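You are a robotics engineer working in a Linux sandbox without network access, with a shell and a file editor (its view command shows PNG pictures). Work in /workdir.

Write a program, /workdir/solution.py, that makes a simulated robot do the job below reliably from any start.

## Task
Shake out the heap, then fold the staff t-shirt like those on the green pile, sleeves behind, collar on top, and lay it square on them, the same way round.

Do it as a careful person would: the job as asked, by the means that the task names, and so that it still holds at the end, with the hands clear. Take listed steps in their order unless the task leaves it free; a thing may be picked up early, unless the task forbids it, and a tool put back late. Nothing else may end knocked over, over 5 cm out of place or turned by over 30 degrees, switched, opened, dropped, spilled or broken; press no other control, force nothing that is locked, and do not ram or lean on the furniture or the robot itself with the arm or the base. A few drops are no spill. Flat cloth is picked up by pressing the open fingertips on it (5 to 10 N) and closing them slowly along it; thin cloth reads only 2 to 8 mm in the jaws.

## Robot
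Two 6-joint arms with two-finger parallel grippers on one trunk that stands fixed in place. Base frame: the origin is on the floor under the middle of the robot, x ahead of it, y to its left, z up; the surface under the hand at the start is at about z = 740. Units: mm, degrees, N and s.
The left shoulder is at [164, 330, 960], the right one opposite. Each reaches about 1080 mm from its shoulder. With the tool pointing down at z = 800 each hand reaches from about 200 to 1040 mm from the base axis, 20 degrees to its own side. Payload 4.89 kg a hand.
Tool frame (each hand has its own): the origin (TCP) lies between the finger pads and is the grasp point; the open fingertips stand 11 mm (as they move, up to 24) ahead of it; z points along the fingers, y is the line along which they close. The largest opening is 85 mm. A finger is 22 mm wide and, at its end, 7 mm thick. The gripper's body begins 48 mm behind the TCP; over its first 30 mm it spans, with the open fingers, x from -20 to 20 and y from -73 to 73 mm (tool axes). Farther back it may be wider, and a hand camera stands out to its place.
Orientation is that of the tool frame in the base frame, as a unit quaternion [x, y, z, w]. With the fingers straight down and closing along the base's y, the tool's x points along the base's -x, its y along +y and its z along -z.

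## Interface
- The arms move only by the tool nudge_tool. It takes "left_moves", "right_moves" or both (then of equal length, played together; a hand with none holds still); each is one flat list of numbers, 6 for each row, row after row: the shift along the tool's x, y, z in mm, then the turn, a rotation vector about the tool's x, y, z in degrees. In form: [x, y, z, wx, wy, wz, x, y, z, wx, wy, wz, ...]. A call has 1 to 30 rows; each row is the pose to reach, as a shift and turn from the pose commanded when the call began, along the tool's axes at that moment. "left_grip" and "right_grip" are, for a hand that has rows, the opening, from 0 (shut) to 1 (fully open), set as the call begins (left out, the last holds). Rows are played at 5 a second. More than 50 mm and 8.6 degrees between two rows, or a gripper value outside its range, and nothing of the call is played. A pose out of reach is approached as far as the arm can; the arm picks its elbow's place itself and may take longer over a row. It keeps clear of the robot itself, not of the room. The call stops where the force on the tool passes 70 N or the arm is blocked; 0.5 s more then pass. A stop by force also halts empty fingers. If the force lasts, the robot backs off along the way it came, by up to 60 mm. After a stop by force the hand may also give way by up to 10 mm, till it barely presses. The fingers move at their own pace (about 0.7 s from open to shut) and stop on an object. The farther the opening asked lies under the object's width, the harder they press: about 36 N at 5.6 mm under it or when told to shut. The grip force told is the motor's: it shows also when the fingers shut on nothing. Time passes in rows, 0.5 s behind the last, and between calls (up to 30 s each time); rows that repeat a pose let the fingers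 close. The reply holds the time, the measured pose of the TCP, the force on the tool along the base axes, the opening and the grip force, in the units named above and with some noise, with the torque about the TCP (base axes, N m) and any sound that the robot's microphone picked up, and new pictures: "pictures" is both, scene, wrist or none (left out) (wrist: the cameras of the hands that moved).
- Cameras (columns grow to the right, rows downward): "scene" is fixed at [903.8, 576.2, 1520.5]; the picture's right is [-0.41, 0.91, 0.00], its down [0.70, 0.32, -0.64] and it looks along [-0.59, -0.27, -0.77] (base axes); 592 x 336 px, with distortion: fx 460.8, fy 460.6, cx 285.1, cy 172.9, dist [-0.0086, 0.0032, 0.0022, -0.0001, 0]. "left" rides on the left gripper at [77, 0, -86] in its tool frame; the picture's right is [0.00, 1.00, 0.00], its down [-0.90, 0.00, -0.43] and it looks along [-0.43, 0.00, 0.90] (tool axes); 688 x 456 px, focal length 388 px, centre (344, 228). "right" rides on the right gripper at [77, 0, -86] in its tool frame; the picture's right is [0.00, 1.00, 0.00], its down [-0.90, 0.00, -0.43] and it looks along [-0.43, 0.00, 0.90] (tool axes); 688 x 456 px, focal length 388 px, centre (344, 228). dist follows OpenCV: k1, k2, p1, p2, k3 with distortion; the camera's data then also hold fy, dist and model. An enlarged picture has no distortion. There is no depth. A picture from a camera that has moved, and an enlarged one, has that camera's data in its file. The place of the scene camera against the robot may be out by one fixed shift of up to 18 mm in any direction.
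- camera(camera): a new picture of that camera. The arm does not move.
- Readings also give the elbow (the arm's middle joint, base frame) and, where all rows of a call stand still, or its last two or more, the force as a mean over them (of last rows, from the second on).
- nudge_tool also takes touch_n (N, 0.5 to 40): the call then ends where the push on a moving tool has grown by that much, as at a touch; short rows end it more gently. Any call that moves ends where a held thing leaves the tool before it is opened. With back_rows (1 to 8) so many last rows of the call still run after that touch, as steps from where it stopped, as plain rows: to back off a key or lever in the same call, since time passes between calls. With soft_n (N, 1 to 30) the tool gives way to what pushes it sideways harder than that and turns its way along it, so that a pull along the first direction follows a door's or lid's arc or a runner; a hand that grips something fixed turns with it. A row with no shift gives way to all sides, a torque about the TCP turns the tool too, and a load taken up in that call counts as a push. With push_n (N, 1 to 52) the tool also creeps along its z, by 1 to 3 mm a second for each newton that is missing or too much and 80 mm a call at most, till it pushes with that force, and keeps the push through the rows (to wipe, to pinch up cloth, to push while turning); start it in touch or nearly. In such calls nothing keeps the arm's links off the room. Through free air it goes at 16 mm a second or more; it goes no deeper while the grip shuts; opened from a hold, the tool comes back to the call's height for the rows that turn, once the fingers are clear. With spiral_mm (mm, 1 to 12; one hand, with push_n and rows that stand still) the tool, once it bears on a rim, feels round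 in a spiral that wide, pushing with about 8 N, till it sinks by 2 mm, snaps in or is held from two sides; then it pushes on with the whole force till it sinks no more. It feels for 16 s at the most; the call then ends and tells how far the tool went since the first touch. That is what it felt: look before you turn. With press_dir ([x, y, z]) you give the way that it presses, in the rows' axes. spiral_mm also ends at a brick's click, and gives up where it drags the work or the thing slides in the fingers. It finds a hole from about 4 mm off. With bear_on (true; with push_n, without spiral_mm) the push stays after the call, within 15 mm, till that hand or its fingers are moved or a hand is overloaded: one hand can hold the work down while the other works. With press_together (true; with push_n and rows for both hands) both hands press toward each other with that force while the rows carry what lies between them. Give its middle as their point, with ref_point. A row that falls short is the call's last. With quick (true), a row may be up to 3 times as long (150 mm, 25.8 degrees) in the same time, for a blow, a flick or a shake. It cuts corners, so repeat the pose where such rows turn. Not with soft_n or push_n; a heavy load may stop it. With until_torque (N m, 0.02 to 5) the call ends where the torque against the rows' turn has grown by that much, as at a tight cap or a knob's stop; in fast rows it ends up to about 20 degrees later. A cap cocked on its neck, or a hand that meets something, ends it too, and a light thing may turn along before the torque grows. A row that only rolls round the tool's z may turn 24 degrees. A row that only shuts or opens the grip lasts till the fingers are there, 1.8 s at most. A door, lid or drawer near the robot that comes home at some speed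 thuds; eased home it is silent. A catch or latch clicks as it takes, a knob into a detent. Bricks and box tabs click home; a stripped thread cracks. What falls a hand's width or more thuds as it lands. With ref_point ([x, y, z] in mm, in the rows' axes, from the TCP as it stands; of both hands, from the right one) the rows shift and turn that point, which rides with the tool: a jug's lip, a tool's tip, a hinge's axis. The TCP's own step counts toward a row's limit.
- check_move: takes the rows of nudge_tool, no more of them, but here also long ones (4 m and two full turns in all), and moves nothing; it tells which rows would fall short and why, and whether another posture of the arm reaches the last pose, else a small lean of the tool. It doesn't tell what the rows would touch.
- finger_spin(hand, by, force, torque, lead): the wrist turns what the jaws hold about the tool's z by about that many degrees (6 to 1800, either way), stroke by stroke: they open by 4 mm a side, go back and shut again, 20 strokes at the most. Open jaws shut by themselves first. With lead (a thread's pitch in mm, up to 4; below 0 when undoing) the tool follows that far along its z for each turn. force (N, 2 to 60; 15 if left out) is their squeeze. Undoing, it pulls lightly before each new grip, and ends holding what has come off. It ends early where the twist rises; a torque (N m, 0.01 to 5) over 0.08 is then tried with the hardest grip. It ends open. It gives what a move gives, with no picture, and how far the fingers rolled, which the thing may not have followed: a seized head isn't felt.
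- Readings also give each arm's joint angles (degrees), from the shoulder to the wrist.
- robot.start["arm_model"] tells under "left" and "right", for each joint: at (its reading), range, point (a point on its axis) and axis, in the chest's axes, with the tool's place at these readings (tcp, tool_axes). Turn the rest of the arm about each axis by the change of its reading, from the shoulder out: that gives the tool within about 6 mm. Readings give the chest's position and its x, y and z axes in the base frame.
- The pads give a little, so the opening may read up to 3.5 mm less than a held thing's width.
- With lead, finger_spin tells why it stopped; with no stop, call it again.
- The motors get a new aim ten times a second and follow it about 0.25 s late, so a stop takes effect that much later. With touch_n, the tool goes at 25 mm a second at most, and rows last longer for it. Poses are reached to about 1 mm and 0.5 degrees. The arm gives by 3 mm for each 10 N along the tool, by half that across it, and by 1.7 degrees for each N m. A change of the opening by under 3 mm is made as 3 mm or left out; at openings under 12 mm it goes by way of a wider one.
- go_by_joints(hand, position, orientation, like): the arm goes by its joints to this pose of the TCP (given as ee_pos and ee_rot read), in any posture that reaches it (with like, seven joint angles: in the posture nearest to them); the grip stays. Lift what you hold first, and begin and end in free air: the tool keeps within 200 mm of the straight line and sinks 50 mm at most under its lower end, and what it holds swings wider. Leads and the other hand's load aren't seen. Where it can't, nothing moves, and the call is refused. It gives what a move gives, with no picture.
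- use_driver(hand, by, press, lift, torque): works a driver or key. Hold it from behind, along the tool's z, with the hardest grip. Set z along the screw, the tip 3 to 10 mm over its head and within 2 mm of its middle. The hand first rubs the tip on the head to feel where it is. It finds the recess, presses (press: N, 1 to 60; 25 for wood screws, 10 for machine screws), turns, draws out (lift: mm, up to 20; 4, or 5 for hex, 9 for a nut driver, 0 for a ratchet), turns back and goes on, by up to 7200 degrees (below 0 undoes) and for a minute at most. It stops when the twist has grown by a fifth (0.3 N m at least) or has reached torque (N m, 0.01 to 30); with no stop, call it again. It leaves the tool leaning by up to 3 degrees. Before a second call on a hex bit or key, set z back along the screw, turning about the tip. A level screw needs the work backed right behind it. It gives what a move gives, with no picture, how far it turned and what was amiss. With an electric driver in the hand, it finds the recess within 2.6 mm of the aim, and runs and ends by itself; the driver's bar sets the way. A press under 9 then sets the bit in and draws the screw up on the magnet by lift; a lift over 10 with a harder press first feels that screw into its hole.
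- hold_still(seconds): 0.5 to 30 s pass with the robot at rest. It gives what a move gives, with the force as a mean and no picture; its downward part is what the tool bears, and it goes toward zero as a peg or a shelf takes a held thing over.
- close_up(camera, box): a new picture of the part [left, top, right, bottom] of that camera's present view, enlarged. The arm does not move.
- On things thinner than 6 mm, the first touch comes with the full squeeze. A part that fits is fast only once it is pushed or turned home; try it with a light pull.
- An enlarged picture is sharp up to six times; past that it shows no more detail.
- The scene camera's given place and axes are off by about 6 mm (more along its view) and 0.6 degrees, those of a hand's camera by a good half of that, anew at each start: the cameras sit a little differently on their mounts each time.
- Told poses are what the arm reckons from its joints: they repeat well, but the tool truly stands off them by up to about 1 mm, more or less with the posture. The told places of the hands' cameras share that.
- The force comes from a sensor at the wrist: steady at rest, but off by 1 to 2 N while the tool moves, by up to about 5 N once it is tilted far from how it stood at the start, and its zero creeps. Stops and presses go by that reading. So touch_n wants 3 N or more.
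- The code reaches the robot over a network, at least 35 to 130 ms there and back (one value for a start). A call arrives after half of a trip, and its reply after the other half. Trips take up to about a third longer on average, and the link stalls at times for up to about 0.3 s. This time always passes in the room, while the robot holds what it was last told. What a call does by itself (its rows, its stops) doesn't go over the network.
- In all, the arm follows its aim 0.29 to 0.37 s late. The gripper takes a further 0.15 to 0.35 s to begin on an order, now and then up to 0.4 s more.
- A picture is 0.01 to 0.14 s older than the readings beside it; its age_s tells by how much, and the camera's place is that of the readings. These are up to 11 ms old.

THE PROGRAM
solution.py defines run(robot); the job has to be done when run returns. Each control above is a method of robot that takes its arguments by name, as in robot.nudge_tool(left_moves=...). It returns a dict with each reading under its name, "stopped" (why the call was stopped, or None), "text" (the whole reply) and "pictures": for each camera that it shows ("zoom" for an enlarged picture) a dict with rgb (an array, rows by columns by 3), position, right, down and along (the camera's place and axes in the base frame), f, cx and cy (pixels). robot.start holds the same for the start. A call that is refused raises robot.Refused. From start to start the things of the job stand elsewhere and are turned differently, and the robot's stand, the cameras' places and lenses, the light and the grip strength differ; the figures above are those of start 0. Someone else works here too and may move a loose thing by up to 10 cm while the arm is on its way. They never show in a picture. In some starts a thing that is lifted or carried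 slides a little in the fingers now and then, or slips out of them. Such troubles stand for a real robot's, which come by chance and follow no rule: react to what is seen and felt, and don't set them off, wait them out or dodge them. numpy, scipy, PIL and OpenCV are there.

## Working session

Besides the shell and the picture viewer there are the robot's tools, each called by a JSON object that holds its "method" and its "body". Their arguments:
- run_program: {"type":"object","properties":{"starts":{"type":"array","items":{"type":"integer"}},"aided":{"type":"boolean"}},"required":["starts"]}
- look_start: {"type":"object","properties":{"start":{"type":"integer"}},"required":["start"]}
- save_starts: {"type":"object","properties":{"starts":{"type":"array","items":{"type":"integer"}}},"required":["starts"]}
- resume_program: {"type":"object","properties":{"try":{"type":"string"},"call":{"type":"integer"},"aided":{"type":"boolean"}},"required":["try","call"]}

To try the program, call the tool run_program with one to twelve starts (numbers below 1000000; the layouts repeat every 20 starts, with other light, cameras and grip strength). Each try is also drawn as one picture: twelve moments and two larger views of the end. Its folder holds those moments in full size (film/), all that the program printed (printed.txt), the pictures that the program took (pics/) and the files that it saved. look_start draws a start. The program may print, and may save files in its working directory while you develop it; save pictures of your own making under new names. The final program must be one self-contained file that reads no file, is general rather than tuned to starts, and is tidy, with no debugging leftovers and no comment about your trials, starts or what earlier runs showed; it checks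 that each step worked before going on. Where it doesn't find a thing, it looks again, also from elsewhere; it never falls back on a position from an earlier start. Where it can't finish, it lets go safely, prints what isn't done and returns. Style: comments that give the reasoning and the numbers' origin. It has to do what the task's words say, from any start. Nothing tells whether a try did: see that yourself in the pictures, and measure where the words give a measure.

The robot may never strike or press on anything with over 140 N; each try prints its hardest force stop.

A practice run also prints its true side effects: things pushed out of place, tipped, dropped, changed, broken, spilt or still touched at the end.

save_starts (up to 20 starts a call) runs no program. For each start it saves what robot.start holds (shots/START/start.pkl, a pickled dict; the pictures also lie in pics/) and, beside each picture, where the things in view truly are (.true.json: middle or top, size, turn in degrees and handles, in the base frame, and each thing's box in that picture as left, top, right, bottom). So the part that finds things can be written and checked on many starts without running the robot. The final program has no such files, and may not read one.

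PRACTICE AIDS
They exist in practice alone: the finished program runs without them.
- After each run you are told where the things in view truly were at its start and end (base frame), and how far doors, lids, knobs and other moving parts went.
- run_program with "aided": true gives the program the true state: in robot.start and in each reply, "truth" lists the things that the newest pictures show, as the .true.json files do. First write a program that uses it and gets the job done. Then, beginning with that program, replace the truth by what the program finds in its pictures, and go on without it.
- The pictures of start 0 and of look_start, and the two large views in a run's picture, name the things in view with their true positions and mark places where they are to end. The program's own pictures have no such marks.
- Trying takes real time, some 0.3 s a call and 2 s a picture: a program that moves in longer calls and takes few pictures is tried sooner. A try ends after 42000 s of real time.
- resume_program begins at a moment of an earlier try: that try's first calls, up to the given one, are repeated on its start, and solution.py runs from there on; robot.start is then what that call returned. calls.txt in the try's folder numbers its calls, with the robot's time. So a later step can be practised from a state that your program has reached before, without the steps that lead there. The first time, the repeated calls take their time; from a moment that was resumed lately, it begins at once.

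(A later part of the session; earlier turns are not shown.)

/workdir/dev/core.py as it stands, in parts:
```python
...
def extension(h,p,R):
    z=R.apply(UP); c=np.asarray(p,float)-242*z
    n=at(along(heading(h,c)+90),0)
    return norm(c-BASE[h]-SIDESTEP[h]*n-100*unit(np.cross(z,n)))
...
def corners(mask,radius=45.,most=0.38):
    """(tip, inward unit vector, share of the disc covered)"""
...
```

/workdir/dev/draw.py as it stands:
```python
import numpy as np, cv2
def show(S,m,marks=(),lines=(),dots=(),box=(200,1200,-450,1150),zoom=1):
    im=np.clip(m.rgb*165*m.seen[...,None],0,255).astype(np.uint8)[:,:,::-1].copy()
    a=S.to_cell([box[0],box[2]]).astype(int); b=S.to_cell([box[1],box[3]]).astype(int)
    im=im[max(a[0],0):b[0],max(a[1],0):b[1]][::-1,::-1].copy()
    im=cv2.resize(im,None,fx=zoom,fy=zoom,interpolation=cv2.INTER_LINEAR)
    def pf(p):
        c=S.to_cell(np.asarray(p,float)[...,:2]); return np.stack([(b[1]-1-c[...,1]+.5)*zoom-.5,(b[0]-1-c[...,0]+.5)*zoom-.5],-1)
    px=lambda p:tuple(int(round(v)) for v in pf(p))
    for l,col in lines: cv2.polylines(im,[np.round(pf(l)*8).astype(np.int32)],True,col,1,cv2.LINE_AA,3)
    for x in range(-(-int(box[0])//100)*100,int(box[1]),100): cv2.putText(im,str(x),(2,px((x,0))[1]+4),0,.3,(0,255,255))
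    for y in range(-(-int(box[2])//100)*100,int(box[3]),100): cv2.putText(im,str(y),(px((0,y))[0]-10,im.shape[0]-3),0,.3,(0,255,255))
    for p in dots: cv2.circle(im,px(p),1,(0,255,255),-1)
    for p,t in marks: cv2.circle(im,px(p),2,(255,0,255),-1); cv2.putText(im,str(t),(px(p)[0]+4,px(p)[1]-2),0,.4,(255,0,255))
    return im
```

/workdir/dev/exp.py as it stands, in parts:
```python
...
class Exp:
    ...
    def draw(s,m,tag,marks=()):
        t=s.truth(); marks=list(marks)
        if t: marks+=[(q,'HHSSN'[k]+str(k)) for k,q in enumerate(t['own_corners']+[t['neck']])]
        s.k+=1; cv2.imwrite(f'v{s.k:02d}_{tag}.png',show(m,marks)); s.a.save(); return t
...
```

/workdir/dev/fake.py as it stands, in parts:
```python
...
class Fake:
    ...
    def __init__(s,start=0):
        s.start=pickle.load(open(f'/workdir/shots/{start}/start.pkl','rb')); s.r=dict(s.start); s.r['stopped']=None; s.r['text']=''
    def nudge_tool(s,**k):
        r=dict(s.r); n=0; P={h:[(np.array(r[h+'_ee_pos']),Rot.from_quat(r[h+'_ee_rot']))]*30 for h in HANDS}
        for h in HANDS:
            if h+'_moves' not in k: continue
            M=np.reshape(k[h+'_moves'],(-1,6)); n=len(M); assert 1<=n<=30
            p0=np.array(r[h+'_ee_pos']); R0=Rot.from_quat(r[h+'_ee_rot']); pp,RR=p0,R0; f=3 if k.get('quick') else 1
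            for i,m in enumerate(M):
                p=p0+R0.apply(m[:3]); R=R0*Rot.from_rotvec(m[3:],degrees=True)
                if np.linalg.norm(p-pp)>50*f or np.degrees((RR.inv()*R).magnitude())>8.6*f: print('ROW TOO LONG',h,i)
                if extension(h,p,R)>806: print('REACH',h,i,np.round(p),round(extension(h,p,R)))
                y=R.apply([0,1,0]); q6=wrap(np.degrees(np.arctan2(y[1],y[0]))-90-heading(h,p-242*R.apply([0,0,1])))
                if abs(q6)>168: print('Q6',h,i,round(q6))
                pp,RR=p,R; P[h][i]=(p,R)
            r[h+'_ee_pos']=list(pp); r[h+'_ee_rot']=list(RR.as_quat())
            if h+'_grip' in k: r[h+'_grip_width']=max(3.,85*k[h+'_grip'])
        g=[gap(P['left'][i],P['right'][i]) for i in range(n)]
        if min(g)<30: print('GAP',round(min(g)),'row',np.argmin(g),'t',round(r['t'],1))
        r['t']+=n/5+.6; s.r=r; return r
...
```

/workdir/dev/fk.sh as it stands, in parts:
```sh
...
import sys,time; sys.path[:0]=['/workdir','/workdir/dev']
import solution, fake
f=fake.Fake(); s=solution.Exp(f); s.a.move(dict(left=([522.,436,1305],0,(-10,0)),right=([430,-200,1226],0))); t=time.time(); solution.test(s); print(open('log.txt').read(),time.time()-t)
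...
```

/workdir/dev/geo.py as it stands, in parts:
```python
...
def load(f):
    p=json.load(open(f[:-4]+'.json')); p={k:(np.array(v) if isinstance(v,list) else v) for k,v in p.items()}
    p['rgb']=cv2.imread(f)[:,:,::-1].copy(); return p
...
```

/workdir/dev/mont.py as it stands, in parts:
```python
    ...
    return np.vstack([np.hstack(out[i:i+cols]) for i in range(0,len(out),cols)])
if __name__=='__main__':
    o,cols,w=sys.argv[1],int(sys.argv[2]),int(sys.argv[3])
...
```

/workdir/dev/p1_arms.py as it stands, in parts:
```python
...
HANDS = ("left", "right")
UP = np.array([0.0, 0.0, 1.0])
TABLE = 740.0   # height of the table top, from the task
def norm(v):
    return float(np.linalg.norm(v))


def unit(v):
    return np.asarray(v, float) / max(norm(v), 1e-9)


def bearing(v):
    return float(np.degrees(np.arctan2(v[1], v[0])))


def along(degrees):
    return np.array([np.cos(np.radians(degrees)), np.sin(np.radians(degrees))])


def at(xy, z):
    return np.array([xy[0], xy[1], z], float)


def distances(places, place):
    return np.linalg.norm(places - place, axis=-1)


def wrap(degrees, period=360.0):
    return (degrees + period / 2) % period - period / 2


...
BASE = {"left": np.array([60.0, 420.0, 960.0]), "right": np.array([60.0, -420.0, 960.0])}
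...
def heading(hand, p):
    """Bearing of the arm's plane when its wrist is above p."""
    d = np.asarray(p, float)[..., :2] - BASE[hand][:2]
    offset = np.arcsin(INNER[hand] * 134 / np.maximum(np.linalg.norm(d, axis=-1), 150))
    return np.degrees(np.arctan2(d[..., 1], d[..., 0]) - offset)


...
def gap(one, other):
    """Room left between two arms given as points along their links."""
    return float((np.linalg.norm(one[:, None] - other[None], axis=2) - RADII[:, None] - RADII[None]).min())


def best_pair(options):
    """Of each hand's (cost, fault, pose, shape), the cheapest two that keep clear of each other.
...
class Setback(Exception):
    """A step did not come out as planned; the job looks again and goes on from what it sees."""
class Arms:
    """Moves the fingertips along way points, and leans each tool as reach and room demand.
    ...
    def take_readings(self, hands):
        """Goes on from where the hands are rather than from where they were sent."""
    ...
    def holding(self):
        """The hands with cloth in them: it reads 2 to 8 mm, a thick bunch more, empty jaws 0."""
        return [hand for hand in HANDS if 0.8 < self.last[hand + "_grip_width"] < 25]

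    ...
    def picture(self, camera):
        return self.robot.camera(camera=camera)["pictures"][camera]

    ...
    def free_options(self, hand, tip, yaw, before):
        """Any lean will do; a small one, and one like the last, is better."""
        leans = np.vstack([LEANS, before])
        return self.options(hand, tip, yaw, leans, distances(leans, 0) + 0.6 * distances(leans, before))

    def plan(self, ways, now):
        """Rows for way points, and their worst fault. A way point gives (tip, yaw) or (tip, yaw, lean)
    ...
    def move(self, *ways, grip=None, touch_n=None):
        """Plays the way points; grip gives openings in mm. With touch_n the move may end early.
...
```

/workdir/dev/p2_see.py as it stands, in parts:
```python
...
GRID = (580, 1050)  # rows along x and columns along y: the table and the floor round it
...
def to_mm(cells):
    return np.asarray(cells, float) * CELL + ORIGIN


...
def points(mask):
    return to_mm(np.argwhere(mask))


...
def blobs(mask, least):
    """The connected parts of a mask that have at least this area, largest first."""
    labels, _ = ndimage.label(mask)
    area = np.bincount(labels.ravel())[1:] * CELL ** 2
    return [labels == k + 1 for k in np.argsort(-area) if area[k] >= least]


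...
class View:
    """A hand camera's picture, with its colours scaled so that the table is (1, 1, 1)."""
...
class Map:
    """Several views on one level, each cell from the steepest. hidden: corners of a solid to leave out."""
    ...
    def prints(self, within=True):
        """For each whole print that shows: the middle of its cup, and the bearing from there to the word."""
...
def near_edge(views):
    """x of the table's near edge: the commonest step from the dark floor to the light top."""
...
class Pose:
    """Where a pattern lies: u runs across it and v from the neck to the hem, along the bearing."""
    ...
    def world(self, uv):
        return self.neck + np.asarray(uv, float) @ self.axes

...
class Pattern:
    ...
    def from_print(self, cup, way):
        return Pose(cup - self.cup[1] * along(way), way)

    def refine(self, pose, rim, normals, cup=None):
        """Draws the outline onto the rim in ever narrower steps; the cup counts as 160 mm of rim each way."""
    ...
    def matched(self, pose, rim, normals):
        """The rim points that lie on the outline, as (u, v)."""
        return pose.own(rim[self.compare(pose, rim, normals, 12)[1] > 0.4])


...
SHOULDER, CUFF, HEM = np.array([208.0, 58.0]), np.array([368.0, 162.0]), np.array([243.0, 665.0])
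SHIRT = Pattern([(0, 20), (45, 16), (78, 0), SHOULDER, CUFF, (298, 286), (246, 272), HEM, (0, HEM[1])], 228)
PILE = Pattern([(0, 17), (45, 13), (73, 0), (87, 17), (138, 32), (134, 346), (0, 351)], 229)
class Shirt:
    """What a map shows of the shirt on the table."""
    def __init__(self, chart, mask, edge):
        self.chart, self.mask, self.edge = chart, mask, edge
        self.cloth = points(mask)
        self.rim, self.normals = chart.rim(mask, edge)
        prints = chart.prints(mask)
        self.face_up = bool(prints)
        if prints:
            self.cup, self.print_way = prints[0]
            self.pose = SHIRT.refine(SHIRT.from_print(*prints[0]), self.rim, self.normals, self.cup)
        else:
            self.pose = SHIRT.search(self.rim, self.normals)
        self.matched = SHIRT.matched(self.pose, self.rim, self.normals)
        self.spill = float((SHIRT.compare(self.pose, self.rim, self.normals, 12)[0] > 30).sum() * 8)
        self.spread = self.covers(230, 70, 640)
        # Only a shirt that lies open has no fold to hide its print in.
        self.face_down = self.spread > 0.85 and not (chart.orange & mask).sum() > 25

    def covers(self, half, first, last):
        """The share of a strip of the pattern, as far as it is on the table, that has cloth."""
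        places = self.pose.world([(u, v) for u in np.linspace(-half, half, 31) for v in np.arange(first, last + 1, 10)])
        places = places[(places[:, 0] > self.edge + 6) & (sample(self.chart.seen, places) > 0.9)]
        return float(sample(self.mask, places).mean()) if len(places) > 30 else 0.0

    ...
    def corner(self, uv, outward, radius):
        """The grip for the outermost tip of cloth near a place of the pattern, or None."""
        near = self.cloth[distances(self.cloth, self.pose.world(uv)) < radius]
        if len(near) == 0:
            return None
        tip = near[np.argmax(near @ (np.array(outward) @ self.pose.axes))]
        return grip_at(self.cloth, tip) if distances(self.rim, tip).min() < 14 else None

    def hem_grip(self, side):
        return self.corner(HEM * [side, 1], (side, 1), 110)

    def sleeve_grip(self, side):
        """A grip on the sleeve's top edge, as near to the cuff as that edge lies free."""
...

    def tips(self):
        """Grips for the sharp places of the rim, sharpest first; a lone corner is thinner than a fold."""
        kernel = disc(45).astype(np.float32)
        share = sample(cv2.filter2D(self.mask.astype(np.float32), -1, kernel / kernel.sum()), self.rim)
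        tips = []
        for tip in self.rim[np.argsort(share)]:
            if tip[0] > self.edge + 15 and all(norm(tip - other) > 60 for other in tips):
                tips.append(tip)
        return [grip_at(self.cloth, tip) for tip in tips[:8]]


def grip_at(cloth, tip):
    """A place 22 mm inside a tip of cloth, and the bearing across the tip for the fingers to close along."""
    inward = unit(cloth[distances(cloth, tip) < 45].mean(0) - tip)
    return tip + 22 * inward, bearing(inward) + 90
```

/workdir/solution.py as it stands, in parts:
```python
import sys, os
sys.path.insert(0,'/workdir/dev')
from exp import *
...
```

View /tmp/m.png

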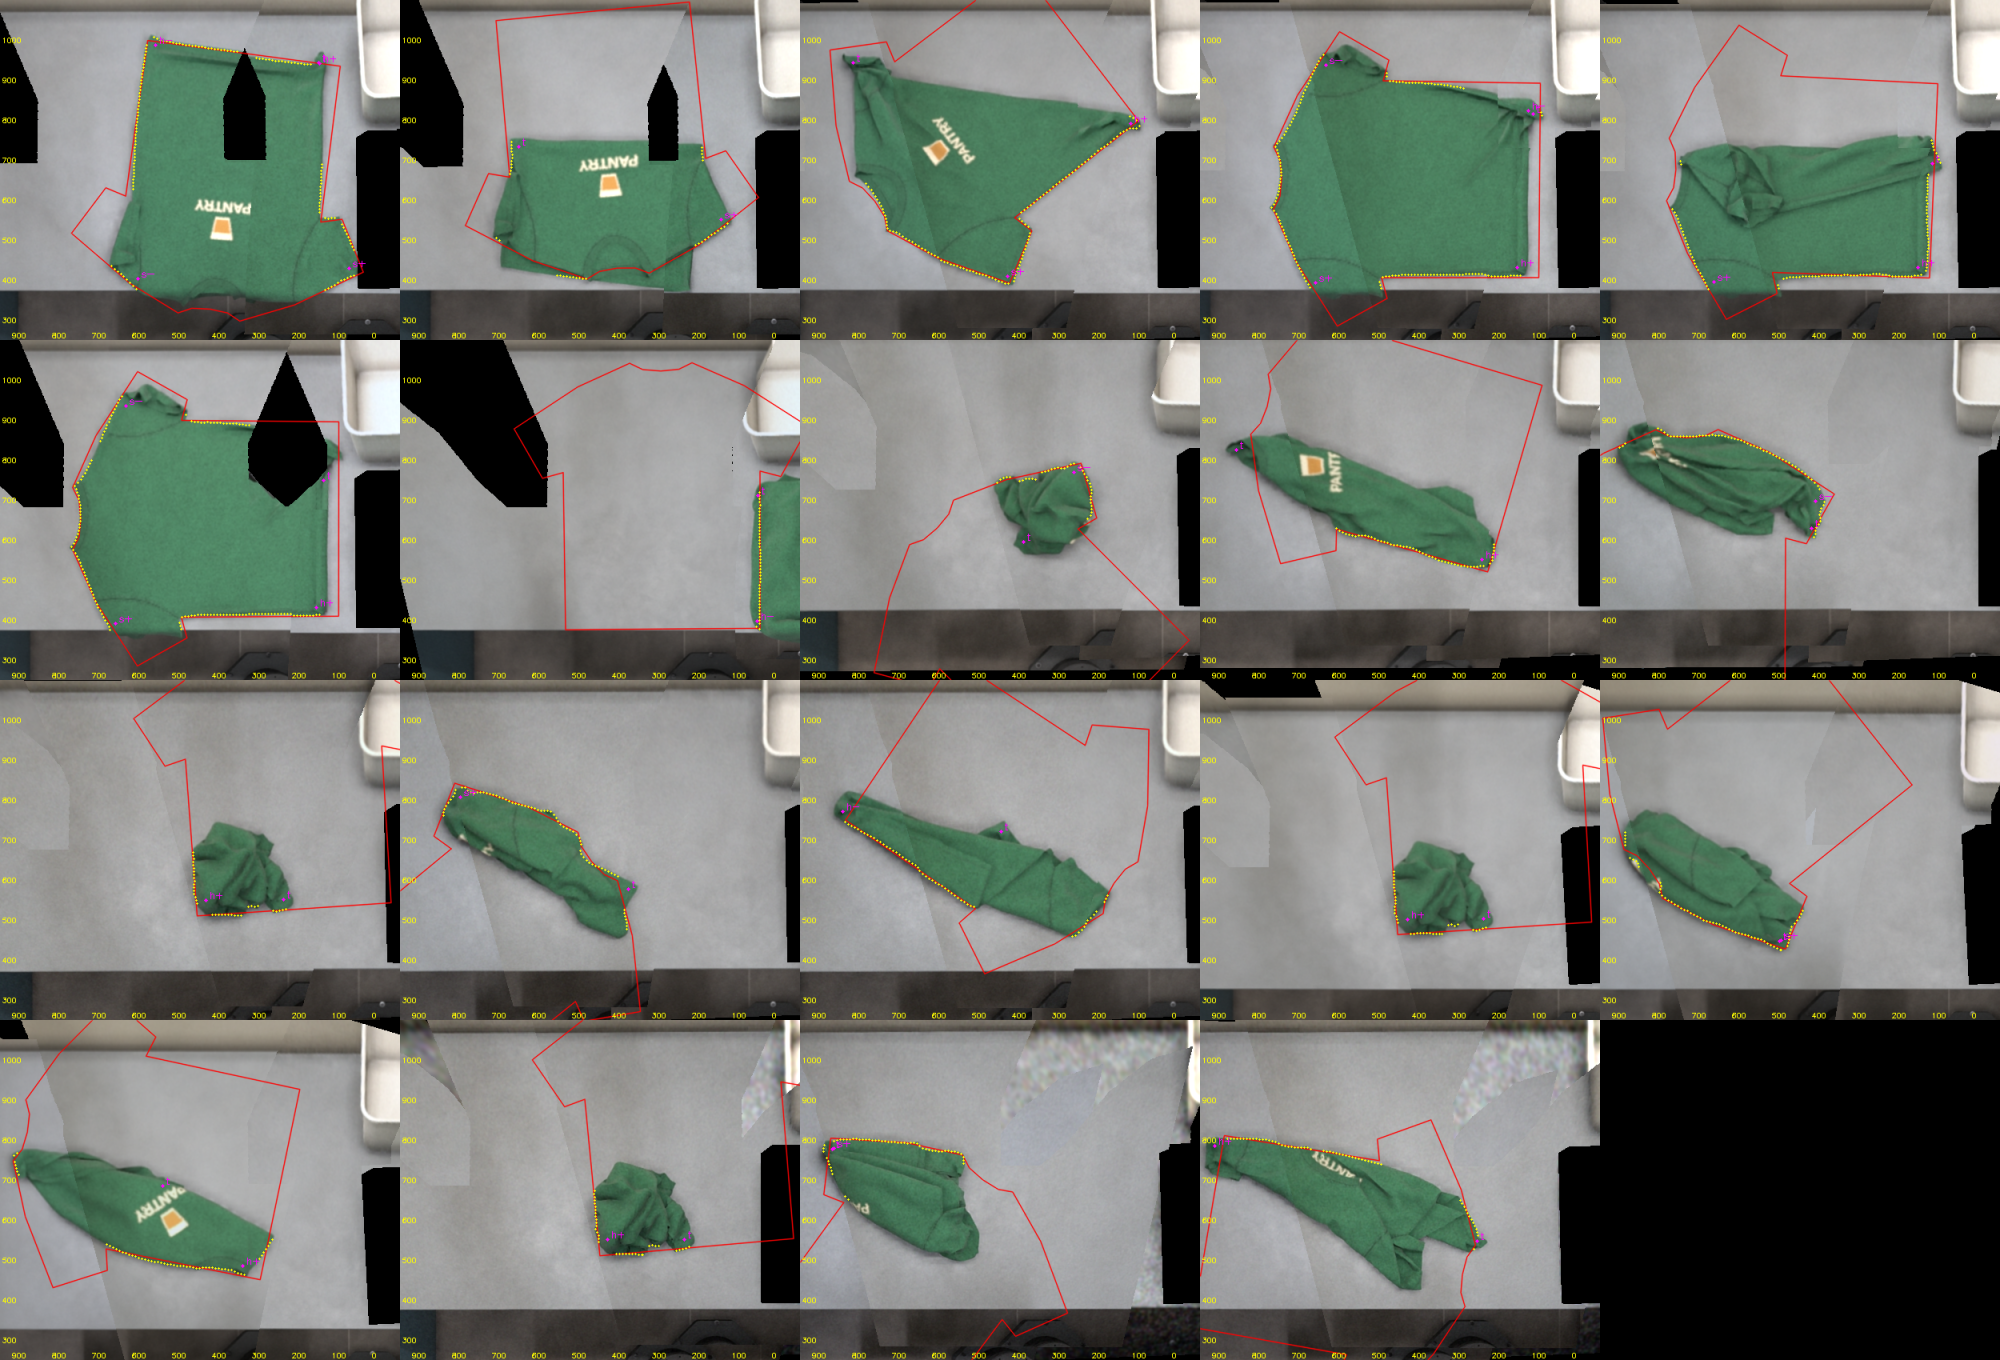

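```bash
cd /workdir; python - <<'E'
s=open('dev/p2_see.py').read()
s=s.replace('''            self.cup, self.print_way = prints[0]
            self.pose = SHIRT.refine(SHIRT.from_print(*prints[0]), self.rim, self.normals, self.cup)
''','''            self.printed = SHIRT.from_print(*prints[0])
            chest = self.printed.own(self.rim)[:, 1] < 500      # the cloth shears, so far parts mislead
            self.pose = SHIRT.refine(self.printed, self.rim[chest], self.normals[chest], prints[0][0])
''')
s=s.replace('''        self.spread = self.covers(230, 70, 640)
''','''        self.spread = self.covers(230, 70, 630)
        # Heaps and bunches match up to 570 mm by chance, a half-open shirt 900 mm.
        self.known = self.spread > 0.42 and 8 * len(self.matched) - self.spill > (500 if prints else 620)
''').replace("self.face_down = self.spread > 0.85","self.face_down = self.known and self.spread > 0.85")
s=s.replace('''    def tips(self):''','''    def edge_line(self, direction, within):
        """The straight line through the rim that faces a direction of (u, v), inside a box of (u, v):
        its distance along that direction, its skew in degrees, and its waviness in mm; or None."""
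        direction = np.array(direction, float)
        own = self.pose.own(self.rim)
        own = own[np.all((own >= np.min(within, 0)) & (own <= np.max(within, 0)), axis=1)
                  & (self.normals @ (direction @ self.pose.axes) > 0.8)]
        if len(own) < 8:
            return None
        across = own @ [direction[1], -direction[0]]
        slope, offset = np.polyfit(across, own @ direction, 1)
        return offset + slope * across.mean(), np.degrees(np.arctan(slope)), np.std(own @ direction - slope * across)

    def tips(self):''')
open('dev/p2_see.py','w').write(s)
E
cat > dev/p3_job.py <<'E'


# ------------------------------------------------------------------------------ the job
# The folded size lies between the pile's outline (275 by 348 mm) and its bulk (286 by 372 mm).
FOLDED_LENGTH, FOLDED_HALF = 358.0, 140.0
OPENING = 42.0          # a narrower pinch raises too small a ridge on a single layer
PINCH_REACH = 1005.0    # from the base axis, with the tool pitched by 30 degrees at most
LAY_REACH = 1025.0      # the same where the tool may lean freely
TUNE = dict(touch=62.0, dip=(300.0, 290.0), via=(215.0, 228.0), end=10.0, low=16.0, taut=10.0, shake=False)


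class Job:
    def __init__(self, robot):
        self.arms = Arms(robot)
        self.turns = {hand: np.zeros(3) for hand in HANDS}  # how each hand camera sits askew, degrees
        self.edge = None            # x of the table's near edge
        self.pile = None            # pose of the pile's top shirt
        self.top = TABLE + 38       # its height; a first guess of two shirts, measured in calibrate
        self.tub_side = None        # y of the tub's left rim
        self.grasp = None           # (bearing from the right hand to the left, their yaws) at the last pinch
        self.steps = []             # the names of the steps done so far

    # -------------------------------------------------------------------------- looking
    def view(self, hand):
        return View(self.arms.picture(hand), self.turns[hand])

    def look_from(self, yaws=(0, 0), **places):
        """Opens the hands, takes them to these places with the cameras almost upright, and views."""
        way = {hand: (place, yaw, -8 * along(yaw)) for hand, yaw in zip(HANDS, yaws) if (place := places.get(hand)) is not None}
        self.arms.move(way, dict(way, rows=1), grip={hand: 85 for hand in way})
        self.arms.take_readings(way)
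        return [self.view(hand) for hand in way]

    @property
    def side(self):
        """y of the pile's left edge; the free table begins there."""
        return self.pile.world([(u, v) for u in (-143, 143) for v in (30, 350)])[:, 1].max()

    def pile_corners(self, margin):
        return np.array([at(self.pile.world((u, v)), z) for u in (-140 - margin, 140 + margin)
                         for v in (-margin, 354 + margin) for z in (TABLE, self.top)])

    def find_pile(self, views):
        """The pile is the print with a folded shirt's outline round it. Keeps the last pose if hidden."""
        chart, best = Map(views, self.top), 650     # mm of its 1200 mm outline that must match
        chart.cloth[:int(to_cell((self.edge, 0))[0]) - 10] = False
        for cup, way in chart.prints():
            rim, normals = chart.rim(chart.cloth)
            pose = PILE.refine(PILE.from_print(cup, way), rim, normals, cup)
            if 8 * len(PILE.matched(pose, rim, normals)) > best:
                self.pile, best = pose, 8 * len(PILE.matched(pose, rim, normals))
        return best > 650

    def find_tub(self, views):
        """The tub behind the pile is 100 mm high, and its rim much lighter than the table."""
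        red = cv2.GaussianBlur(Map(views, TABLE + 100).rgb[..., 0], (0, 0), 1)
        places = to_mm(np.moveaxis(np.indices(GRID), 0, -1)) - (self.edge, self.side)
        rim = blobs((red > 1.17) & (red - cv2.blur(red, (41, 41)) > 0.08) & (np.abs(places[..., 0] - 480) < 100)
                    & (np.abs(places[..., 1] + 130) < 330), 1500)
        self.tub_side = points(rim[0])[:, 1].max() if rim else self.side + 70   # unseen: give it ample room
        far, pile = 3000.0, self.pile_corners(0)
        self.arms.solids = [(np.array(low), np.array(high)) for low, high in (
            ((self.edge, -far, 0), (far, far, TABLE)),
            (pile.min(0), pile.max(0)),
            ((self.edge + 410, -far, 0), (far, self.tub_side, TABLE + 100)),
            ((self.edge + 700, -far, 0), (far, far, far)),      # the wall behind the table
            ((-far, -far, 0), (far, self.side - 580, far)))]    # the wall at its right end

    def survey(self):
        """Finds the table's edge, the pile and the tub, if need be from several places."""
        for dx, dy in ((0, 0), (-60, -130), (70, 110), (0, -220)):
            views = self.look_from(left=(470 + dx, 480 + dy, 1320), right=(480 + dx, -100 + dy, 1290))
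            self.edge = near_edge(views)
            if self.edge and self.find_pile(views):
                self.find_tub(views)
                if self.calibrate():
                    return
        raise Setback("the green pile was not found")

    def calibrate(self):
        """Both cameras view the pile's cup, then again turned about: what is askew in a camera turns
        with it, so the sightings give that and the pile's height."""
        cup, sightings = self.pile.world(PILE.cup), []
        for yaws in ((0, 0), (-160, 160)):
            places = {hand: at(cup + 40 * along(yaw) + (0, y), 1240) for hand, yaw, y in zip(HANDS, yaws, (240, -170))}
            for hand, view in zip(HANDS, self.look_from(yaws, **places)):
                seen = [place for place, _ in Map([view], self.top).prints() if norm(place - cup) < 25]
                if seen:
                    sightings.append((HANDS.index(hand), view, unit(view.axes @ (at(seen[0], self.top) - view.position))))

        def misses(x):      # in tenths of a degree; a camera is seldom askew by over 0.4 degrees
            out = [x[3:] / 0.4]
            for k, view, ray in sightings:
                turned = Rot.from_rotvec(x[3 + 3 * k:6 + 3 * k], degrees=True).apply(view.axes @ (x[:3] - view.position))
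                out.append(np.degrees(unit(turned) - ray) * 10)
            return np.concatenate(out)

        if len(sightings) < 3:
            return False
        result = optimize.least_squares(misses, np.append(at(cup, self.top), np.zeros(6)))
        if result.cost > 15:
            return False
        self.top = result.x[2]
        for k, hand in enumerate(HANDS):
            self.turns[hand] = self.turns[hand] + result.x[3 + 3 * k:6 + 3 * k]
        return True

    def look(self):
        """The shirt on the table. The fingers hide the far corners of each picture, so three overlap."""
        x, z = self.edge + 110, 1240
        views = self.look_from(left=(x, self.side + 700, z), right=(x, self.side - 150, z))
        self.find_pile(views[1:])
        self.find_tub(views[1:])
        for places in ((370, 90), (850, 530, 230)):
            for y in places:
                views += self.look_from(left=(x, self.side + y, z))
            chart = Map(views, TABLE + 5, self.pile_corners(12))
            on_table = chart.cloth.copy()
            on_table[:int(to_cell((self.edge, 0))[0])] = False
            found = blobs(on_table, 8000)
            if found:
                return Shirt(chart, found[0], self.edge)
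        raise Setback("the shirt is not on the table")

    # -------------------------------------------------------------------------- pinching and carrying
    def parked(self, hand):
        return at((self.edge + 90, self.side + (750 if hand == "left" else -260)), 1220), 0.0

    def pinch_poses(self, grips, turn=0.0, ends=None, level=TABLE):
        """Poses for grips {hand: (place, bearing to close along, degrees of slack in that)}, or None.
        Only a pitch along the fingers' width lets both tips touch. The wrists must have room to
        turn on by turn degrees on the way to their ends."""
        arms, options, pitches = self.arms, {}, np.arange(-32, 33, 4)
        for hand in HANDS:
            if hand not in grips:
                tip, yaw = arms.now[hand][:2] if hand in arms.holding() else self.parked(hand)
                options[hand] = arms.free_options(hand, tip, yaw, arms.now[hand][2])
                continue
            place, closing, slack = grips[hand]
            options[hand] = []
            for off, half in itertools.product(range(-slack, slack + 1, 15), (-180, 0, 180)):
                yaw = wrap(closing - 90 + off, 180) + half
                # Both fingertips (7 by 22 mm) have to land on the table.
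                room = np.abs(along(yaw)) @ (11, OPENING / 2 + 7) + 3
                shift = max(self.edge + room - place[0], 0)
                later = abs(yaw + turn - heading(hand, (ends or {}).get(hand, place)))
                cost = 0.4 * abs(off) + 2 * shift + 0.04 * abs(yaw - arms.now[hand][1]) + 4 * max(later - 150, 0)
                options[hand] += arms.options(hand, at(place + (shift, 0), level + 15), yaw,
                                              pitches[:, None] * along(yaw), cost + np.abs(pitches))
        poses, fault = best_pair(options)
        return poses if fault < 4 else None

    def pinch(self, poses, hands, level=TABLE):
        """Presses the open fingertips on the cloth, closes them along it, and lifts a little."""
        arms = self.arms

        def above(height, upright=False, **pace):
            way = {}
            for hand in hands:
                tip, yaw, lean = poses[hand]
                # The open tips stand 2 mm short of the shut ones; a pitched finger meets with its corner.
                tip = at(tip, level + height - 2.5 + 11 * np.sin(np.radians(norm(lean))))
                way[hand] = (tip, yaw) if upright else (tip, yaw, lean)
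            return dict(way, **pace)

        arms.move(dict(poses, **above(130, upright=True)), above(40, speed=400), above(40), grip={hand: OPENING for hand in hands})
        arms.take_readings(hands)
        arms.move(above(12, speed=150), above(0, speed=40))
        # The rows that bob by 3 mm let the fingers shut without the call waiting on them.
        arms.move(above(3, rows=2), above(0, rows=2), above(3, rows=2), above(40, speed=120), grip={hand: 0 for hand in hands})
        if not set(hands) <= set(arms.holding()):
            raise Setback("a pinch came up empty")
        self.grasp = (bearing(arms.tip("left") - arms.tip("right")), {hand: arms.now[hand][1] for hand in HANDS})

    def release(self, opening=40):
        hands = self.arms.holding()
        now = {hand: self.arms.now[hand] for hand in hands}
        rise = [{hand: (tip + height * UP, yaw, lean)[:n] for hand, (tip, yaw, lean) in now.items()}
                for height, n in ((2, 3), (20, 3), (100, 2))]
        self.arms.move(dict(rise[0], rows=2), dict(rise[1], speed=50), dict(rise[2], speed=250),
                       grip={hand: opening for hand in hands})

    def line(self, middle, way, span, z, grasp=None, **pace):
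        """A way point for both hands, span apart along a bearing; the tools turn with that line."""
        first, yaws = grasp or self.grasp
        return dict({hand: (at(middle + sign * span / 2 * along(way), z), yaws[hand] + way - first)
                     for hand, sign in zip(HANDS, (0.5 + 0.5, -1))}, **dict({"speed": 450}, **pace))

    def held_line(self):
        left, right = (self.arms.tip(hand)[:2] for hand in HANDS)
        return (left + right) / 2, norm(left - right)

    def hang(self, right_y, height, stretch=None):
        """Lifts what both hands hold and hangs it in front of the table's edge. The span grows by
        stretch or, where the cloth between the hands is of unknown length, till it pulls."""
        start, span = self.held_line()
        first = 90 + wrap(self.grasp[0] - 90)
        self.grasp = (first, self.grasp[1])
        span += stretch or 0
        middle = np.array([self.edge - 45, right_y + span / 2 + (0 if stretch else 20)])
        ways = [self.line(start + share * (middle - start), first + turned * (90 - first), span, TABLE + z)
                for share, turned, z in ((0.15, 0.1, 0.55 * height), (0.6, 0.75, height + 20), (1, 1, height))]
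        self.arms.move(*ways)
        if not stretch:
            self.arms.move(self.line(middle, 90, span + 150, TABLE + height, speed=20), touch_n=3.5)
        self.note("hang")

    def drag(self, right_end, way, low):
        """Draws the hanging cloth over the table's edge, which smooths it, and lets go."""
        start, span = self.held_line()
        end = right_end + span / 2 * along(way)
        start = np.array([start[0], end[1]])
        near = start + 105 / (end[0] - start[0]) * (end - start)
        self.arms.move(self.line(start, 90, span, TABLE + min(200, 0.35 * (end[0] - start[0]))),
                       self.line(near, 90 + 0.2 * (way - 90), span, TABLE + low + 50, speed=300),
                       self.line(end - (20, 0), way, span, TABLE + low + 20, speed=300),
                       self.line(end, way, span, TABLE + low, speed=100))
        self.note("laid")
        self.release(30 if low < 12 else 40)

    def right_end(self, x, y, reach):
        """The right hand's goal this far from the edge and the pile, kept clear of the tub and in reach."""
        y = max(self.side + y, self.tub_side + 75)
        return np.array([min(self.edge + x, BASE["right"][0] + np.sqrt(reach ** 2 - (y - BASE["right"][1]) ** 2)), y])

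    # -------------------------------------------------------------------------- the steps
    def draw_out(self, shake):
        """Hangs the shirt from the left hand and draws it out along the table. Its lowest corner
        trails last; returns the grip for that, and its distance from the hand."""
        arms, yaw = self.arms, self.arms.now["left"][1]
        top = at((self.edge + 130, self.side + 70), TABLE + 830)     # the shirt's diagonal is 790 mm
        end = at((self.edge + 430, min(self.side + 900, 1030)), TABLE + 60)
        ways = [dict(left=(at((arms.tip("left") + top) / 2, TABLE + 480), yaw), right=self.parked("right")), dict(left=(top, 0))]
        if shake:
            ways += [dict(left=(top - drop * UP, 0), speed=700) for drop in (110, 110, 0, 0) * 2]
        arms.move(*ways)
        eye = at((self.edge + 130, self.side + 110), 1180)
        arms.move(dict(left=(top + 0.5 * (end - top), 0), speed=480), dict(left=(end, 0), right=(eye, 65), speed=480))
        chart = Map([self.view("right")], TABLE + 5, self.pile_corners(12))
        found = blobs(chart.cloth, 4000)
        if not found:
            raise Setback("the shirt's tail was not seen")
        cloth = points(found[0])
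        cloth = cloth[cloth[:, 0] > self.edge]
        tail = grip_at(cloth, cloth[np.argmax(distances(cloth, end[:2]))])
        self.note("tail", chart, tail[0])
        return tail, norm(at(tail[0], TABLE) - end)

    def shake_out(self, shirt):
        """Works from any tip to two opposite corners, and lays the shirt folded along that diagonal."""
        sleeves = [shirt.sleeve_grip(side) for side in (1, -1)] if shirt.known else []
        grips = [grip for grip in sleeves if grip] + shirt.tips()
        skip = self.steps[-3:].count("setback")     # after a miss, try another tip
        for needed in (650, 600, 560, 0):           # mm; the diagonal less two insets and some slack
            poses = next(filter(None, (self.pinch_poses({"left": (*grip, 45)}) for grip in grips[skip:] + grips)), None)
            if not poses:
                raise Setback("no tip of the shirt is in reach")
            self.pinch(poses, ["left"])
            tail, length = self.draw_out(shake=needed == 650)
            poses = length > needed and self.pinch_poses({"right": (*tail, 45)}, turn=90 - bearing(self.arms.tip("left")[:2] - tail[0]))
            if poses:
                break
            self.release()
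            grips, skip = [tail], 0
        else:
            raise Setback("the shirt's tail is out of the right hand's reach")
        self.pinch(poses, ["right"])
        end = self.right_end(460, 60, PINCH_REACH)
        self.hang(end[1], 500)      # the larger half is 460 mm deep
        self.drag(end, 84, 30)

    def side_grips(self, shirt):
        """Poses for a sleeve in the left hand and the hem corner under it in the right, and the
        bearing at which that line leaves the hem square to the table's edge."""
        for side in sorted((1, -1), key=lambda side: -shirt.found((side * 200, 0), (side * 400, 700))):
            sleeve, hem = shirt.sleeve_grip(side), shirt.hem_grip(side)
            if sleeve and hem and shirt.found((side * 200, 280), (side * 290, 660)) >= 120:
                turn = wrap(90 - bearing(sleeve[0] - hem[0]))
                poses = abs(turn) < 130 and self.pinch_poses({"left": (*sleeve, 45), "right": (*hem, 45)}, turn)
                if poses:
                    across, down = np.abs(shirt.pose.own(sleeve[0])) - (HEM - 17)
                    return poses, 90 - np.degrees(np.arctan2(across, -down))
        return None

    def lay_by_side(self, poses, way):
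        """Hung by one side the shirt falls open; it is laid along the table, hem to the right."""
        self.pinch(poses, HANDS)
        end = self.right_end(470, 60, PINCH_REACH)
        self.hang(end[1], 680)      # it is 730 mm from cuff to cuff
        self.drag(end, way, 25)

    def hem_grips(self, shirt):
        """Poses for the hem's corners, in the hands that bring the print to face the robot."""
        if not (shirt.face_down or shirt.face_up and shirt.spread > 0.8):
            return None
        left, right = (shirt.hem_grip(side * (1 if shirt.face_up else -1)) for side in (-1, 1))
        if not (left and right) or norm(left[0] - right[0]) < 300:
            return None
        turn = wrap(90 - bearing(left[0] - right[0]))
        return abs(turn) < 130 and self.pinch_poses({"left": (*left, 60), "right": (*right, 60)}, turn)

    def lay_by_hem(self, poses):
        """Lays the shirt print up with its hem far; the collar may hang over the table's edge."""
        self.pinch(poses, HANDS)
        end = self.right_end(560, 100, LAY_REACH + 15)
        self.hang(end[1], 640)
        self.drag(end, 90, 25)

    def waist_grips(self, shirt):
        """Poses for the two ends of the line where the shirt is to be folded across, if it lies fit for that."""
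        if not (shirt.face_up and shirt.covers(215, 150, 600) > 0.97):
            return None
        v = FOLDED_LENGTH + 4       # the fold's bend takes up that much
        sides = [shirt.edge_line((side, 0), [(side * 200, v - 60), (side * 290, v + 60)]) for side in (-1, 1)]
        if not all(sides) or min(side[0] for side in sides) < 222:
            return None
        # The word runs along the knit, so it tells the line even where the cloth lies sheared.
        pose = SHIRT.from_print(shirt.printed.world(SHIRT.cup), shirt.printed.way + 0.4 * wrap(shirt.pose.way - shirt.printed.way))
        middle = pose.own(shirt.pose.world((0, v)))[0]
        left, right = (pose.world((middle + side * (found[0] - 17), v)) for side, found in zip((-1, 1), sides))
        return abs(wrap(pose.way)) < 60 and self.pinch_poses({"left": (left, pose.way, 0), "right": (right, pose.way, 0)}, -wrap(pose.way))

    def fold_hem_under(self, poses):
        """Hung by the waist and drawn over the edge, the shirt lands on its own lower half."""
        self.pinch(poses, HANDS)
        end = self.right_end(375, 140, LAY_REACH)
        self.hang(end[1], 380, stretch=TUNE["taut"])
        self.drag(end, 90, 10)

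    def packet(self, shirt):
        """The pose and length of a shirt with its hem folded under, if that fold is good."""
        fold = shirt.face_up and shirt.edge_line((0, 1), [(-200, 300), (200, 420)])
        if not fold:
            return None
        pose = SHIRT.from_print(shirt.pose.world(SHIRT.cup), shirt.pose.way + fold[1] / 2)
        own = pose.own(shirt.cloth)
        collar = own[np.abs(own[:, 0]) < FOLDED_HALF, 1].min()
        self.say("packet: length %.0f, collar %.0f, skew %.1f, waviness %.1f" % (fold[0] - collar, collar, fold[1], fold[2]))
        if abs(fold[0] - collar - FOLDED_LENGTH) > 22 or abs(fold[1]) > 5 or shirt.covers(FOLDED_HALF + 60, 80, 320) < 0.98:
            return None
        return pose, collar, fold[0]

    def lay_on_pile(self, pose, collar, fold):
        """Lifts the packet by the line of one side fold, so that this sleeve hangs behind. The other
        sleeve is set down first, and the body is laid back over it: that makes the second side fold."""
        arms, plans = self.arms, []
        side = 1 if pose.axes[0][1] < 0 else -1     # the side that both arms reach
        rows = np.array([88.0, fold - 14])          # 88: inside the hem, so that the pinch takes both layers
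        places = pose.world([(side * (FOLDED_HALF + 7), v) for v in rows])  # 7: half of the fold's bend
        span = rows[1] - rows[0] + TUNE["taut"]
        centre = self.pile.world((side * FOLDED_HALF, 171 + rows.mean() - (collar + fold) / 2))
        inward = -side * self.pile.axes[0]
        for order in (1, -1):                       # either hand may take the collar's end
            left, right = places[::order]
            first = 90 + wrap(bearing(left - right) - 90)
            last = 90 + wrap(self.pile.way + 90 + 90 * order - 90)
            poses = self.pinch_poses({"left": (left, first + 90, 15), "right": (right, first + 90, 15)},
                                     last - first, {hand: centre + 280 * inward for hand in HANDS})
            if not poses:
                continue
            grasp, start = (first, {hand: poses[hand][1] for hand in HANDS}), places.mean(0)

            def over(inset, height, **pace):
                return self.line(centre + inset * inward, last, span, self.top + height, grasp, **pace)

            hang = centre + TUNE["touch"] * inward
            carry = [self.line(start + share * (hang - start), first + turned * (last - first), span, self.top + z, grasp)
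                     for share, turned, z in ((0.1, 0.06, 260), (0.35, 0.2, 540), (0.6, 0.5, 540), (1, 0.83, 530))]
            carry += [over(TUNE["touch"], 520)]
            if TUNE["shake"]:
                carry += [over(TUNE["touch"], z, speed=600) for z in (600, 600, 520, 520) * 2]
            carry += [over(TUNE["touch"], 520, rows=4)]
            dip = [over(TUNE["touch"], 498, speed=200), over(*TUNE["dip"], speed=250)]
            lay = [over(*TUNE["via"], speed=250), over(TUNE["end"], 42, speed=200), over(TUNE["end"], TUNE["low"], speed=100)]
            planned, fault = arms.plan(carry + dip + lay, poses)
            leaning = np.mean([norm(row[hand][2]) for row in planned[-15:] for hand in HANDS])
            plans.append((3 * fault + leaning + sum(norm(poses[hand][2]) for hand in HANDS) / 4, order, poses, carry, dip, lay))
            self.say("order %d fault %.0f leaning %.0f" % (order, fault, leaning))
        if not plans:
            raise Setback("the packet is out of reach")
        _, _, poses, carry, dip, lay = min(plans)
        self.pinch(poses, HANDS)
        arms.move(*carry)
        self.note("hang")
        arms.move(*dip)
        self.note("dip")
        arms.move(*lay)
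        self.note("laid")
        self.release(30)

    def inspect(self):
        centre = self.pile.world((0, 171))
        views = self.look_from(left=at(centre + (-20, 330), 1240), right=at(centre + (40, 0), 1290))
        self.note("final", Map(views[1:], self.top + 20))
        return True

    def recover(self):
        """Puts what is still held down on the free part of the table."""
        arms = self.arms
        held = arms.holding()
        if len(held) == 2:
            arms.move(dict(right=(arms.tip("right") + 2 * UP, arms.now["right"][1]), rows=3), grip={"right": 40})
        hand = held[0] if held else None
        up = {h: (at(arms.tip(h), max(arms.tip(h)[2], TABLE + (560 if h == hand else 300))), arms.now[h][1]) for h in HANDS}
        arms.move(dict(up, speed=350))
        if hand:
            y = self.side + (450 if hand == "left" else 190)
            idle = {h: self.parked(h) for h in HANDS if h != hand}
            arms.move(dict(idle, **{hand: (at((self.edge + 250, y), TABLE + 750), 0)}),
                      {hand: (at((self.edge + 330, y + (300 if hand == "left" else 0)), TABLE + 80), 0), "speed": 400})
            self.release()

    def step(self):
        """Looks, and does the latest step that the shirt lies fit for. Returns that step's name."""
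        shirt = self.look()
        self.note("look", shirt.chart, shirt=shirt)
        recent = self.steps[-3:]
        if "fold_hem_under" in recent and "lay_on_pile" not in recent and (packet := self.packet(shirt)):
            self.lay_on_pile(*packet)
            return "lay_on_pile"
        if shirt.known:
            if poses := self.waist_grips(shirt):
                self.fold_hem_under(poses)
                return "fold_hem_under"
            if recent.count("lay_by_hem") < 2 and (poses := self.hem_grips(shirt)):
                self.lay_by_hem(poses)
                return "lay_by_hem"
            if recent.count("lay_by_side") < 2 and (grips := self.side_grips(shirt)):
                self.lay_by_side(*grips)
                return "lay_by_side"
        self.shake_out(shirt)
        return "shake_out"

    def work(self):
        self.survey()
        while len(self.steps) < 30:
            try:
                self.steps.append(self.step())
                self.say("done: " + self.steps[-1])
                if self.steps[-1] == "lay_on_pile" and self.inspect():
                    return True
            except Setback as setback:
                self.say("Setback: %s" % setback)
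                self.steps.append("setback")
                try:
                    self.recover()
                except Setback as another:
                    self.say("Setback: %s" % another)
        return False

    def say(self, text):
        print(text)

    def note(self, *what, **more):
        pass


def run(robot):
    Job(robot).work()
E
cat > dev/tail.py <<'E'


# ================================================================ development only
import os, sys, time, pickle, traceback
class TimeUp(Exception): pass
class Spy:
    def __init__(s,robot):
        s.r=robot; s.start=robot.start; s.Refused=robot.Refused; s.out=open('log.txt','w'); s.t0=time.time(); s.n=0; s.log=[]; s.t=0; s.truth=None; s.limit=1e9
    def nudge_tool(s,**k):
        if s.t>s.limit: raise TimeUp()
        l=s.r.nudge_tool(**k); s.n+=1; s.t=l['t']
        names=[f.name for f in traceback.extract_stack()[-4:-2]]
        n=len(k.get('left_moves',k.get('right_moves')))//6
        def lean(h): return round(np.degrees(np.arccos(np.clip(-Rot.from_quat(l[h+'_ee_rot']).apply(UP)[2],-1,1))))
        print(f"[{s.n} {names[-1]} {n}] t={l['t']:.1f} real={time.time()-s.t0:.0f}",*[f"{h[0]}:{np.round(l[h+'_ee_pos']).astype(int).tolist()} L{lean(h)} F{l[h+'_force']} w{l[h+'_grip_width']}" for h in HANDS],file=s.out,flush=True)
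        ex=[x for x in l['text'].split('\n') if x and not x.startswith(('left_','right_','chest','t:','stops so')) and 'joints allow' not in x]
        if ex or l['stopped']: print('    ',l['stopped'],ex,file=s.out,flush=True)
        return l
    def camera(s,camera,tag=''):
        r=s.r.camera(camera=camera); s.n+=1
        for t in r.get('truth') or []:
            if 'staff' in t['name']: s.truth=t
        p=dict(r['pictures'][camera]); s.log.append((tag,camera,s.n,{k:v for k,v in p.items() if k!='rgb'},cv2.imencode('.png',p['rgb'])[1],r.get('truth'))); return r
class DevJob(Job):
    def __init__(s,spy):
        super().__init__(spy); s.spy=spy; s.k=0; s.states=[]
    def say(s,text): print(text); print('  '+text,file=s.spy.out,flush=True)
    def save(s): pickle.dump((s.spy.log,s.states),open('log.pkl','wb'))
    def note(s,tag,chart=None,mark=None,shirt=None):
        spy=s.spy
        s.states.append(dict(tag=tag,n=spy.n,edge=s.edge,top=s.top,pile=(s.pile.neck,s.pile.way),turns=dict(s.turns),tub=s.tub_side,steps=list(s.steps),now=dict(s.arms.now),tune=dict(TUNE)))
        if chart is None:
            for c in (('scene',) if tag!='laid' else ())+tuple(HANDS if len(s.steps) and s.steps[-1] in('lay_by_hem','fold_hem_under') else ()): spy.camera(c,tag)
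            return
        marks=[]; lines=[(s.pile.world(PILE.corners),(255,128,0))]; dots=[]
        if tag=='final': spy.camera('scene',tag)
        t=spy.truth
        if t:
            print('   truth',{k:t[k] for k in t if k not in('name','box')},file=spy.out,flush=True)
            marks+=[(q,'HHSSN'[k]+str(k)) for k,q in enumerate(t['own_corners']+[t['neck']])]
        if mark is not None: marks.append((mark,'tail'))
        if shirt is not None:
            ps=shirt.pose; lines.append((ps.world(SHIRT.corners),(0,0,255))); dots=ps.world(shirt.matched)
            s.say(f"look: edge {s.edge:.0f} pile {s.pile.world((0,170)).round()} {s.pile.way:.1f} top {s.top:.0f} tub {s.tub_side-s.side:.0f}; shirt {ps.neck.round()} way {ps.way:.1f} matched {8*len(shirt.matched)} spill {shirt.spill:.0f} spread {shirt.spread:.2f} up {shirt.face_up} down {shirt.face_down} known {shirt.known}")
        s.k+=1; cv2.imwrite(f'v{s.k:02d}_{tag}.png',show(sys.modules.get(__name__) or NS,chart,marks,lines,dots,box=(s.edge-60,s.edge+720,s.side-340,s.side+1000))); s.save()
class NS:
    to_cell=staticmethod(to_cell)
def run(robot):
    spy=Spy(robot); spy.limit=LIMIT; job=DevJob(spy)
    try: seed=int(os.getcwd().split('start')[-1])
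    except ValueError: seed=0
    TUNE.update(VARIANTS[seed%len(VARIANTS)]); job.say(str(TUNE))
    try: job.work()
    except TimeUp: job.say('time up')
    except Exception: job.say(traceback.format_exc())
    finally: job.say(f'turns {job.turns}'); job.save()
E
cat > dev/variants.py <<'E'
LIMIT=235
VARIANTS=[dict(),dict(shake=True),dict(dip=(335.,300.),touch=55.)]
E
cat > dev/build.sh <<'E'
cd /workdir
(cat dev/p1_arms.py dev/p2_see.py dev/p3_job.py dev/tail.py; grep -v '^import' dev/draw.py; cat dev/variants.py) | sed 's/sys.modules.get(__name__) or NS/NS/' > solution.py
cat dev/p1_arms.py dev/p2_see.py dev/p3_job.py > /tmp/S.py
E
cat > dev/world.py <<'E'
"""geometric stand-in: renders a pattern folded along the held line; checks reach, joint 6, gap"""
import pickle, numpy as np, sys, os, json, glob, cv2, importlib.util, time
from scipy.spatial.transform import Rotation as Rot
sys.path[:0]=['/workdir/dev','/tmp']
import S
from core import gap, extension, heading, wrap, HANDS
X0={0:370,1:420,2:370,3:370,4:320,5:370,6:470,7:270,8:370,9:320,10:370,11:320,12:370,13:470,14:370,15:270,16:370,17:370,18:420,19:320}
TUB={0:17,1:66,2:63,4:17,5:-61,6:44,7:11,9:-6,12:-50,14:-91,15:24,18:9}
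GREEN=(62,128,86)
def texture(poly,cupv,front):
    im=np.zeros((800,800,4),np.uint8); cv2.fillPoly(im,[np.round(poly+[400,50]).astype(np.int32)],GREEN+(255,))
    if front:
        c=int(cupv+50); cv2.rectangle(im,(373,c-33),(427,c+24),(240,235,220,255),-1); cv2.rectangle(im,(384,c-15),(416,c+15),(230,170,100,255),-1)
        for u in range(330,470,12): cv2.rectangle(im,(u,c+37),(u+7,c+63),(240,235,220,255),-1)
    return im
TEX={f:texture(S.SHIRT.corners,228,f) for f in (0,1)}; PTEX=texture(S.PILE.corners,229,1)
class World:
    class Refused(Exception): pass
    def __init__(s,start,seed=0):
        s.rng=np.random.default_rng(seed*100+start)
        s.start=pickle.load(open(f'/workdir/shots/{start}/start.pkl','rb')); s.r=dict(s.start); s.r['stopped']=None; s.r['text']=''
        T=[t for f in glob.glob(f'/workdir/shots/{start}/pics/*.true.json') for t in json.load(open(f))['things']]
        t=max([t for t in T if 'folded' in t['name']],key=lambda t:t['centre'][2]); way=t['yaw']-90
        s.pile=S.Pose(np.array(t['centre'][:2])-170*S.along(way),way); s.x0=X0[start]; s.tub=t['centre'][1]+143+TUB.get(start,30)
        c=np.array([t for t in T if 'staff' in t['name']][0]['centre'][:2])
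        s.blob=(np.array([c+(100+25*(k%2))*S.along(45*k) for k in range(8)]),None); s.layers=[]; s.held={}; s.final=None
        s.err={h:(Rot.from_rotvec(s.rng.normal(0,.2,3),degrees=True),s.rng.normal(0,2,3)) for h in HANDS}; s.warn=[]; s.maxlean=0
    def tip(s,h): return np.array(s.r[h+'_ee_pos'])+Rot.from_quat(s.r[h+'_ee_rot']).apply([0,0,24])
    def material(s,p):
        if s.blob is not None:
            if s.blob[1] is not None and np.linalg.norm(p-s.blob[1][0])<70: return s.blob[1][1],s.rng.choice([-1,1])
            return [np.array(q,float) for q in ((0,300),(100,500),(-345,165),(70,15),(225,648))][s.rng.integers(5)],1
        for A,b,cut in s.layers[::-1]:
            uv=np.linalg.solve(A,p-b)
            if cv2.pointPolygonTest(S.SHIRT.corners.astype(np.float32),tuple(map(float,uv)),True)>-8 and (uv-cut[0])@cut[1]>=-18: return uv,-np.sign(np.linalg.det(A))*-1
        return None
    def far(s,uv):
        C=[np.array(q,float) for q in ((345,165),(-345,165),(225,648),(-225,648))]; return max(C,key=lambda c:np.linalg.norm(c-uv))
    def nudge_tool(s,**k):
        r=dict(s.r); n=0; P={h:[(np.array(r[h+'_ee_pos']),Rot.from_quat(r[h+'_ee_rot']))]*30 for h in HANDS}; r['stopped']=None
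        opening=[h for h in s.held if k.get(h+'_grip',0)>0]
        if len(opening)==2:
            L,R=s.tip('left'),s.tip('right'); (a,f),(b,_)=s.held['left'],s.held['right']
            if L[2]>785 and R[1]<s.pile.neck[1]+200 and L[1]<s.pile.neck[1]+200: s.final=(L,R,a,b)
            d=S.unit((L-R)[:2]); e=S.unit(a-b); nw=np.array([-d[1],d[0]]); nm=np.array([-e[1],e[0]])*f
            mid=(L+R)[:2]/2-12*nw; mm=(a+b)/2; s.layers=[]; s.blob=None
            for sg in (-1,1):
                A=np.outer(d,e)+np.outer(nw,nm*sg); s.layers.append((A,mid-A@mm,(mm,nm*sg)))
            if s.final: s.layers=s.layers[1:]
        for h in opening: s.held.pop(h)
        for h in HANDS:
            if h+'_moves' not in k: continue
            M=np.reshape(k[h+'_moves'],(-1,6)); n=len(M); assert 1<=n<=30
            if k.get('touch_n'):
                want=np.linalg.norm(s.held['left'][0]-s.held['right'][0])+8; now=np.linalg.norm(np.subtract(s.r['left_ee_pos'],s.r['right_ee_pos']))
                step=2*np.linalg.norm(M[0,:3]); n=int(np.clip((want-now)/step,1,n)); M=M[:n]; r['stopped']='touch'
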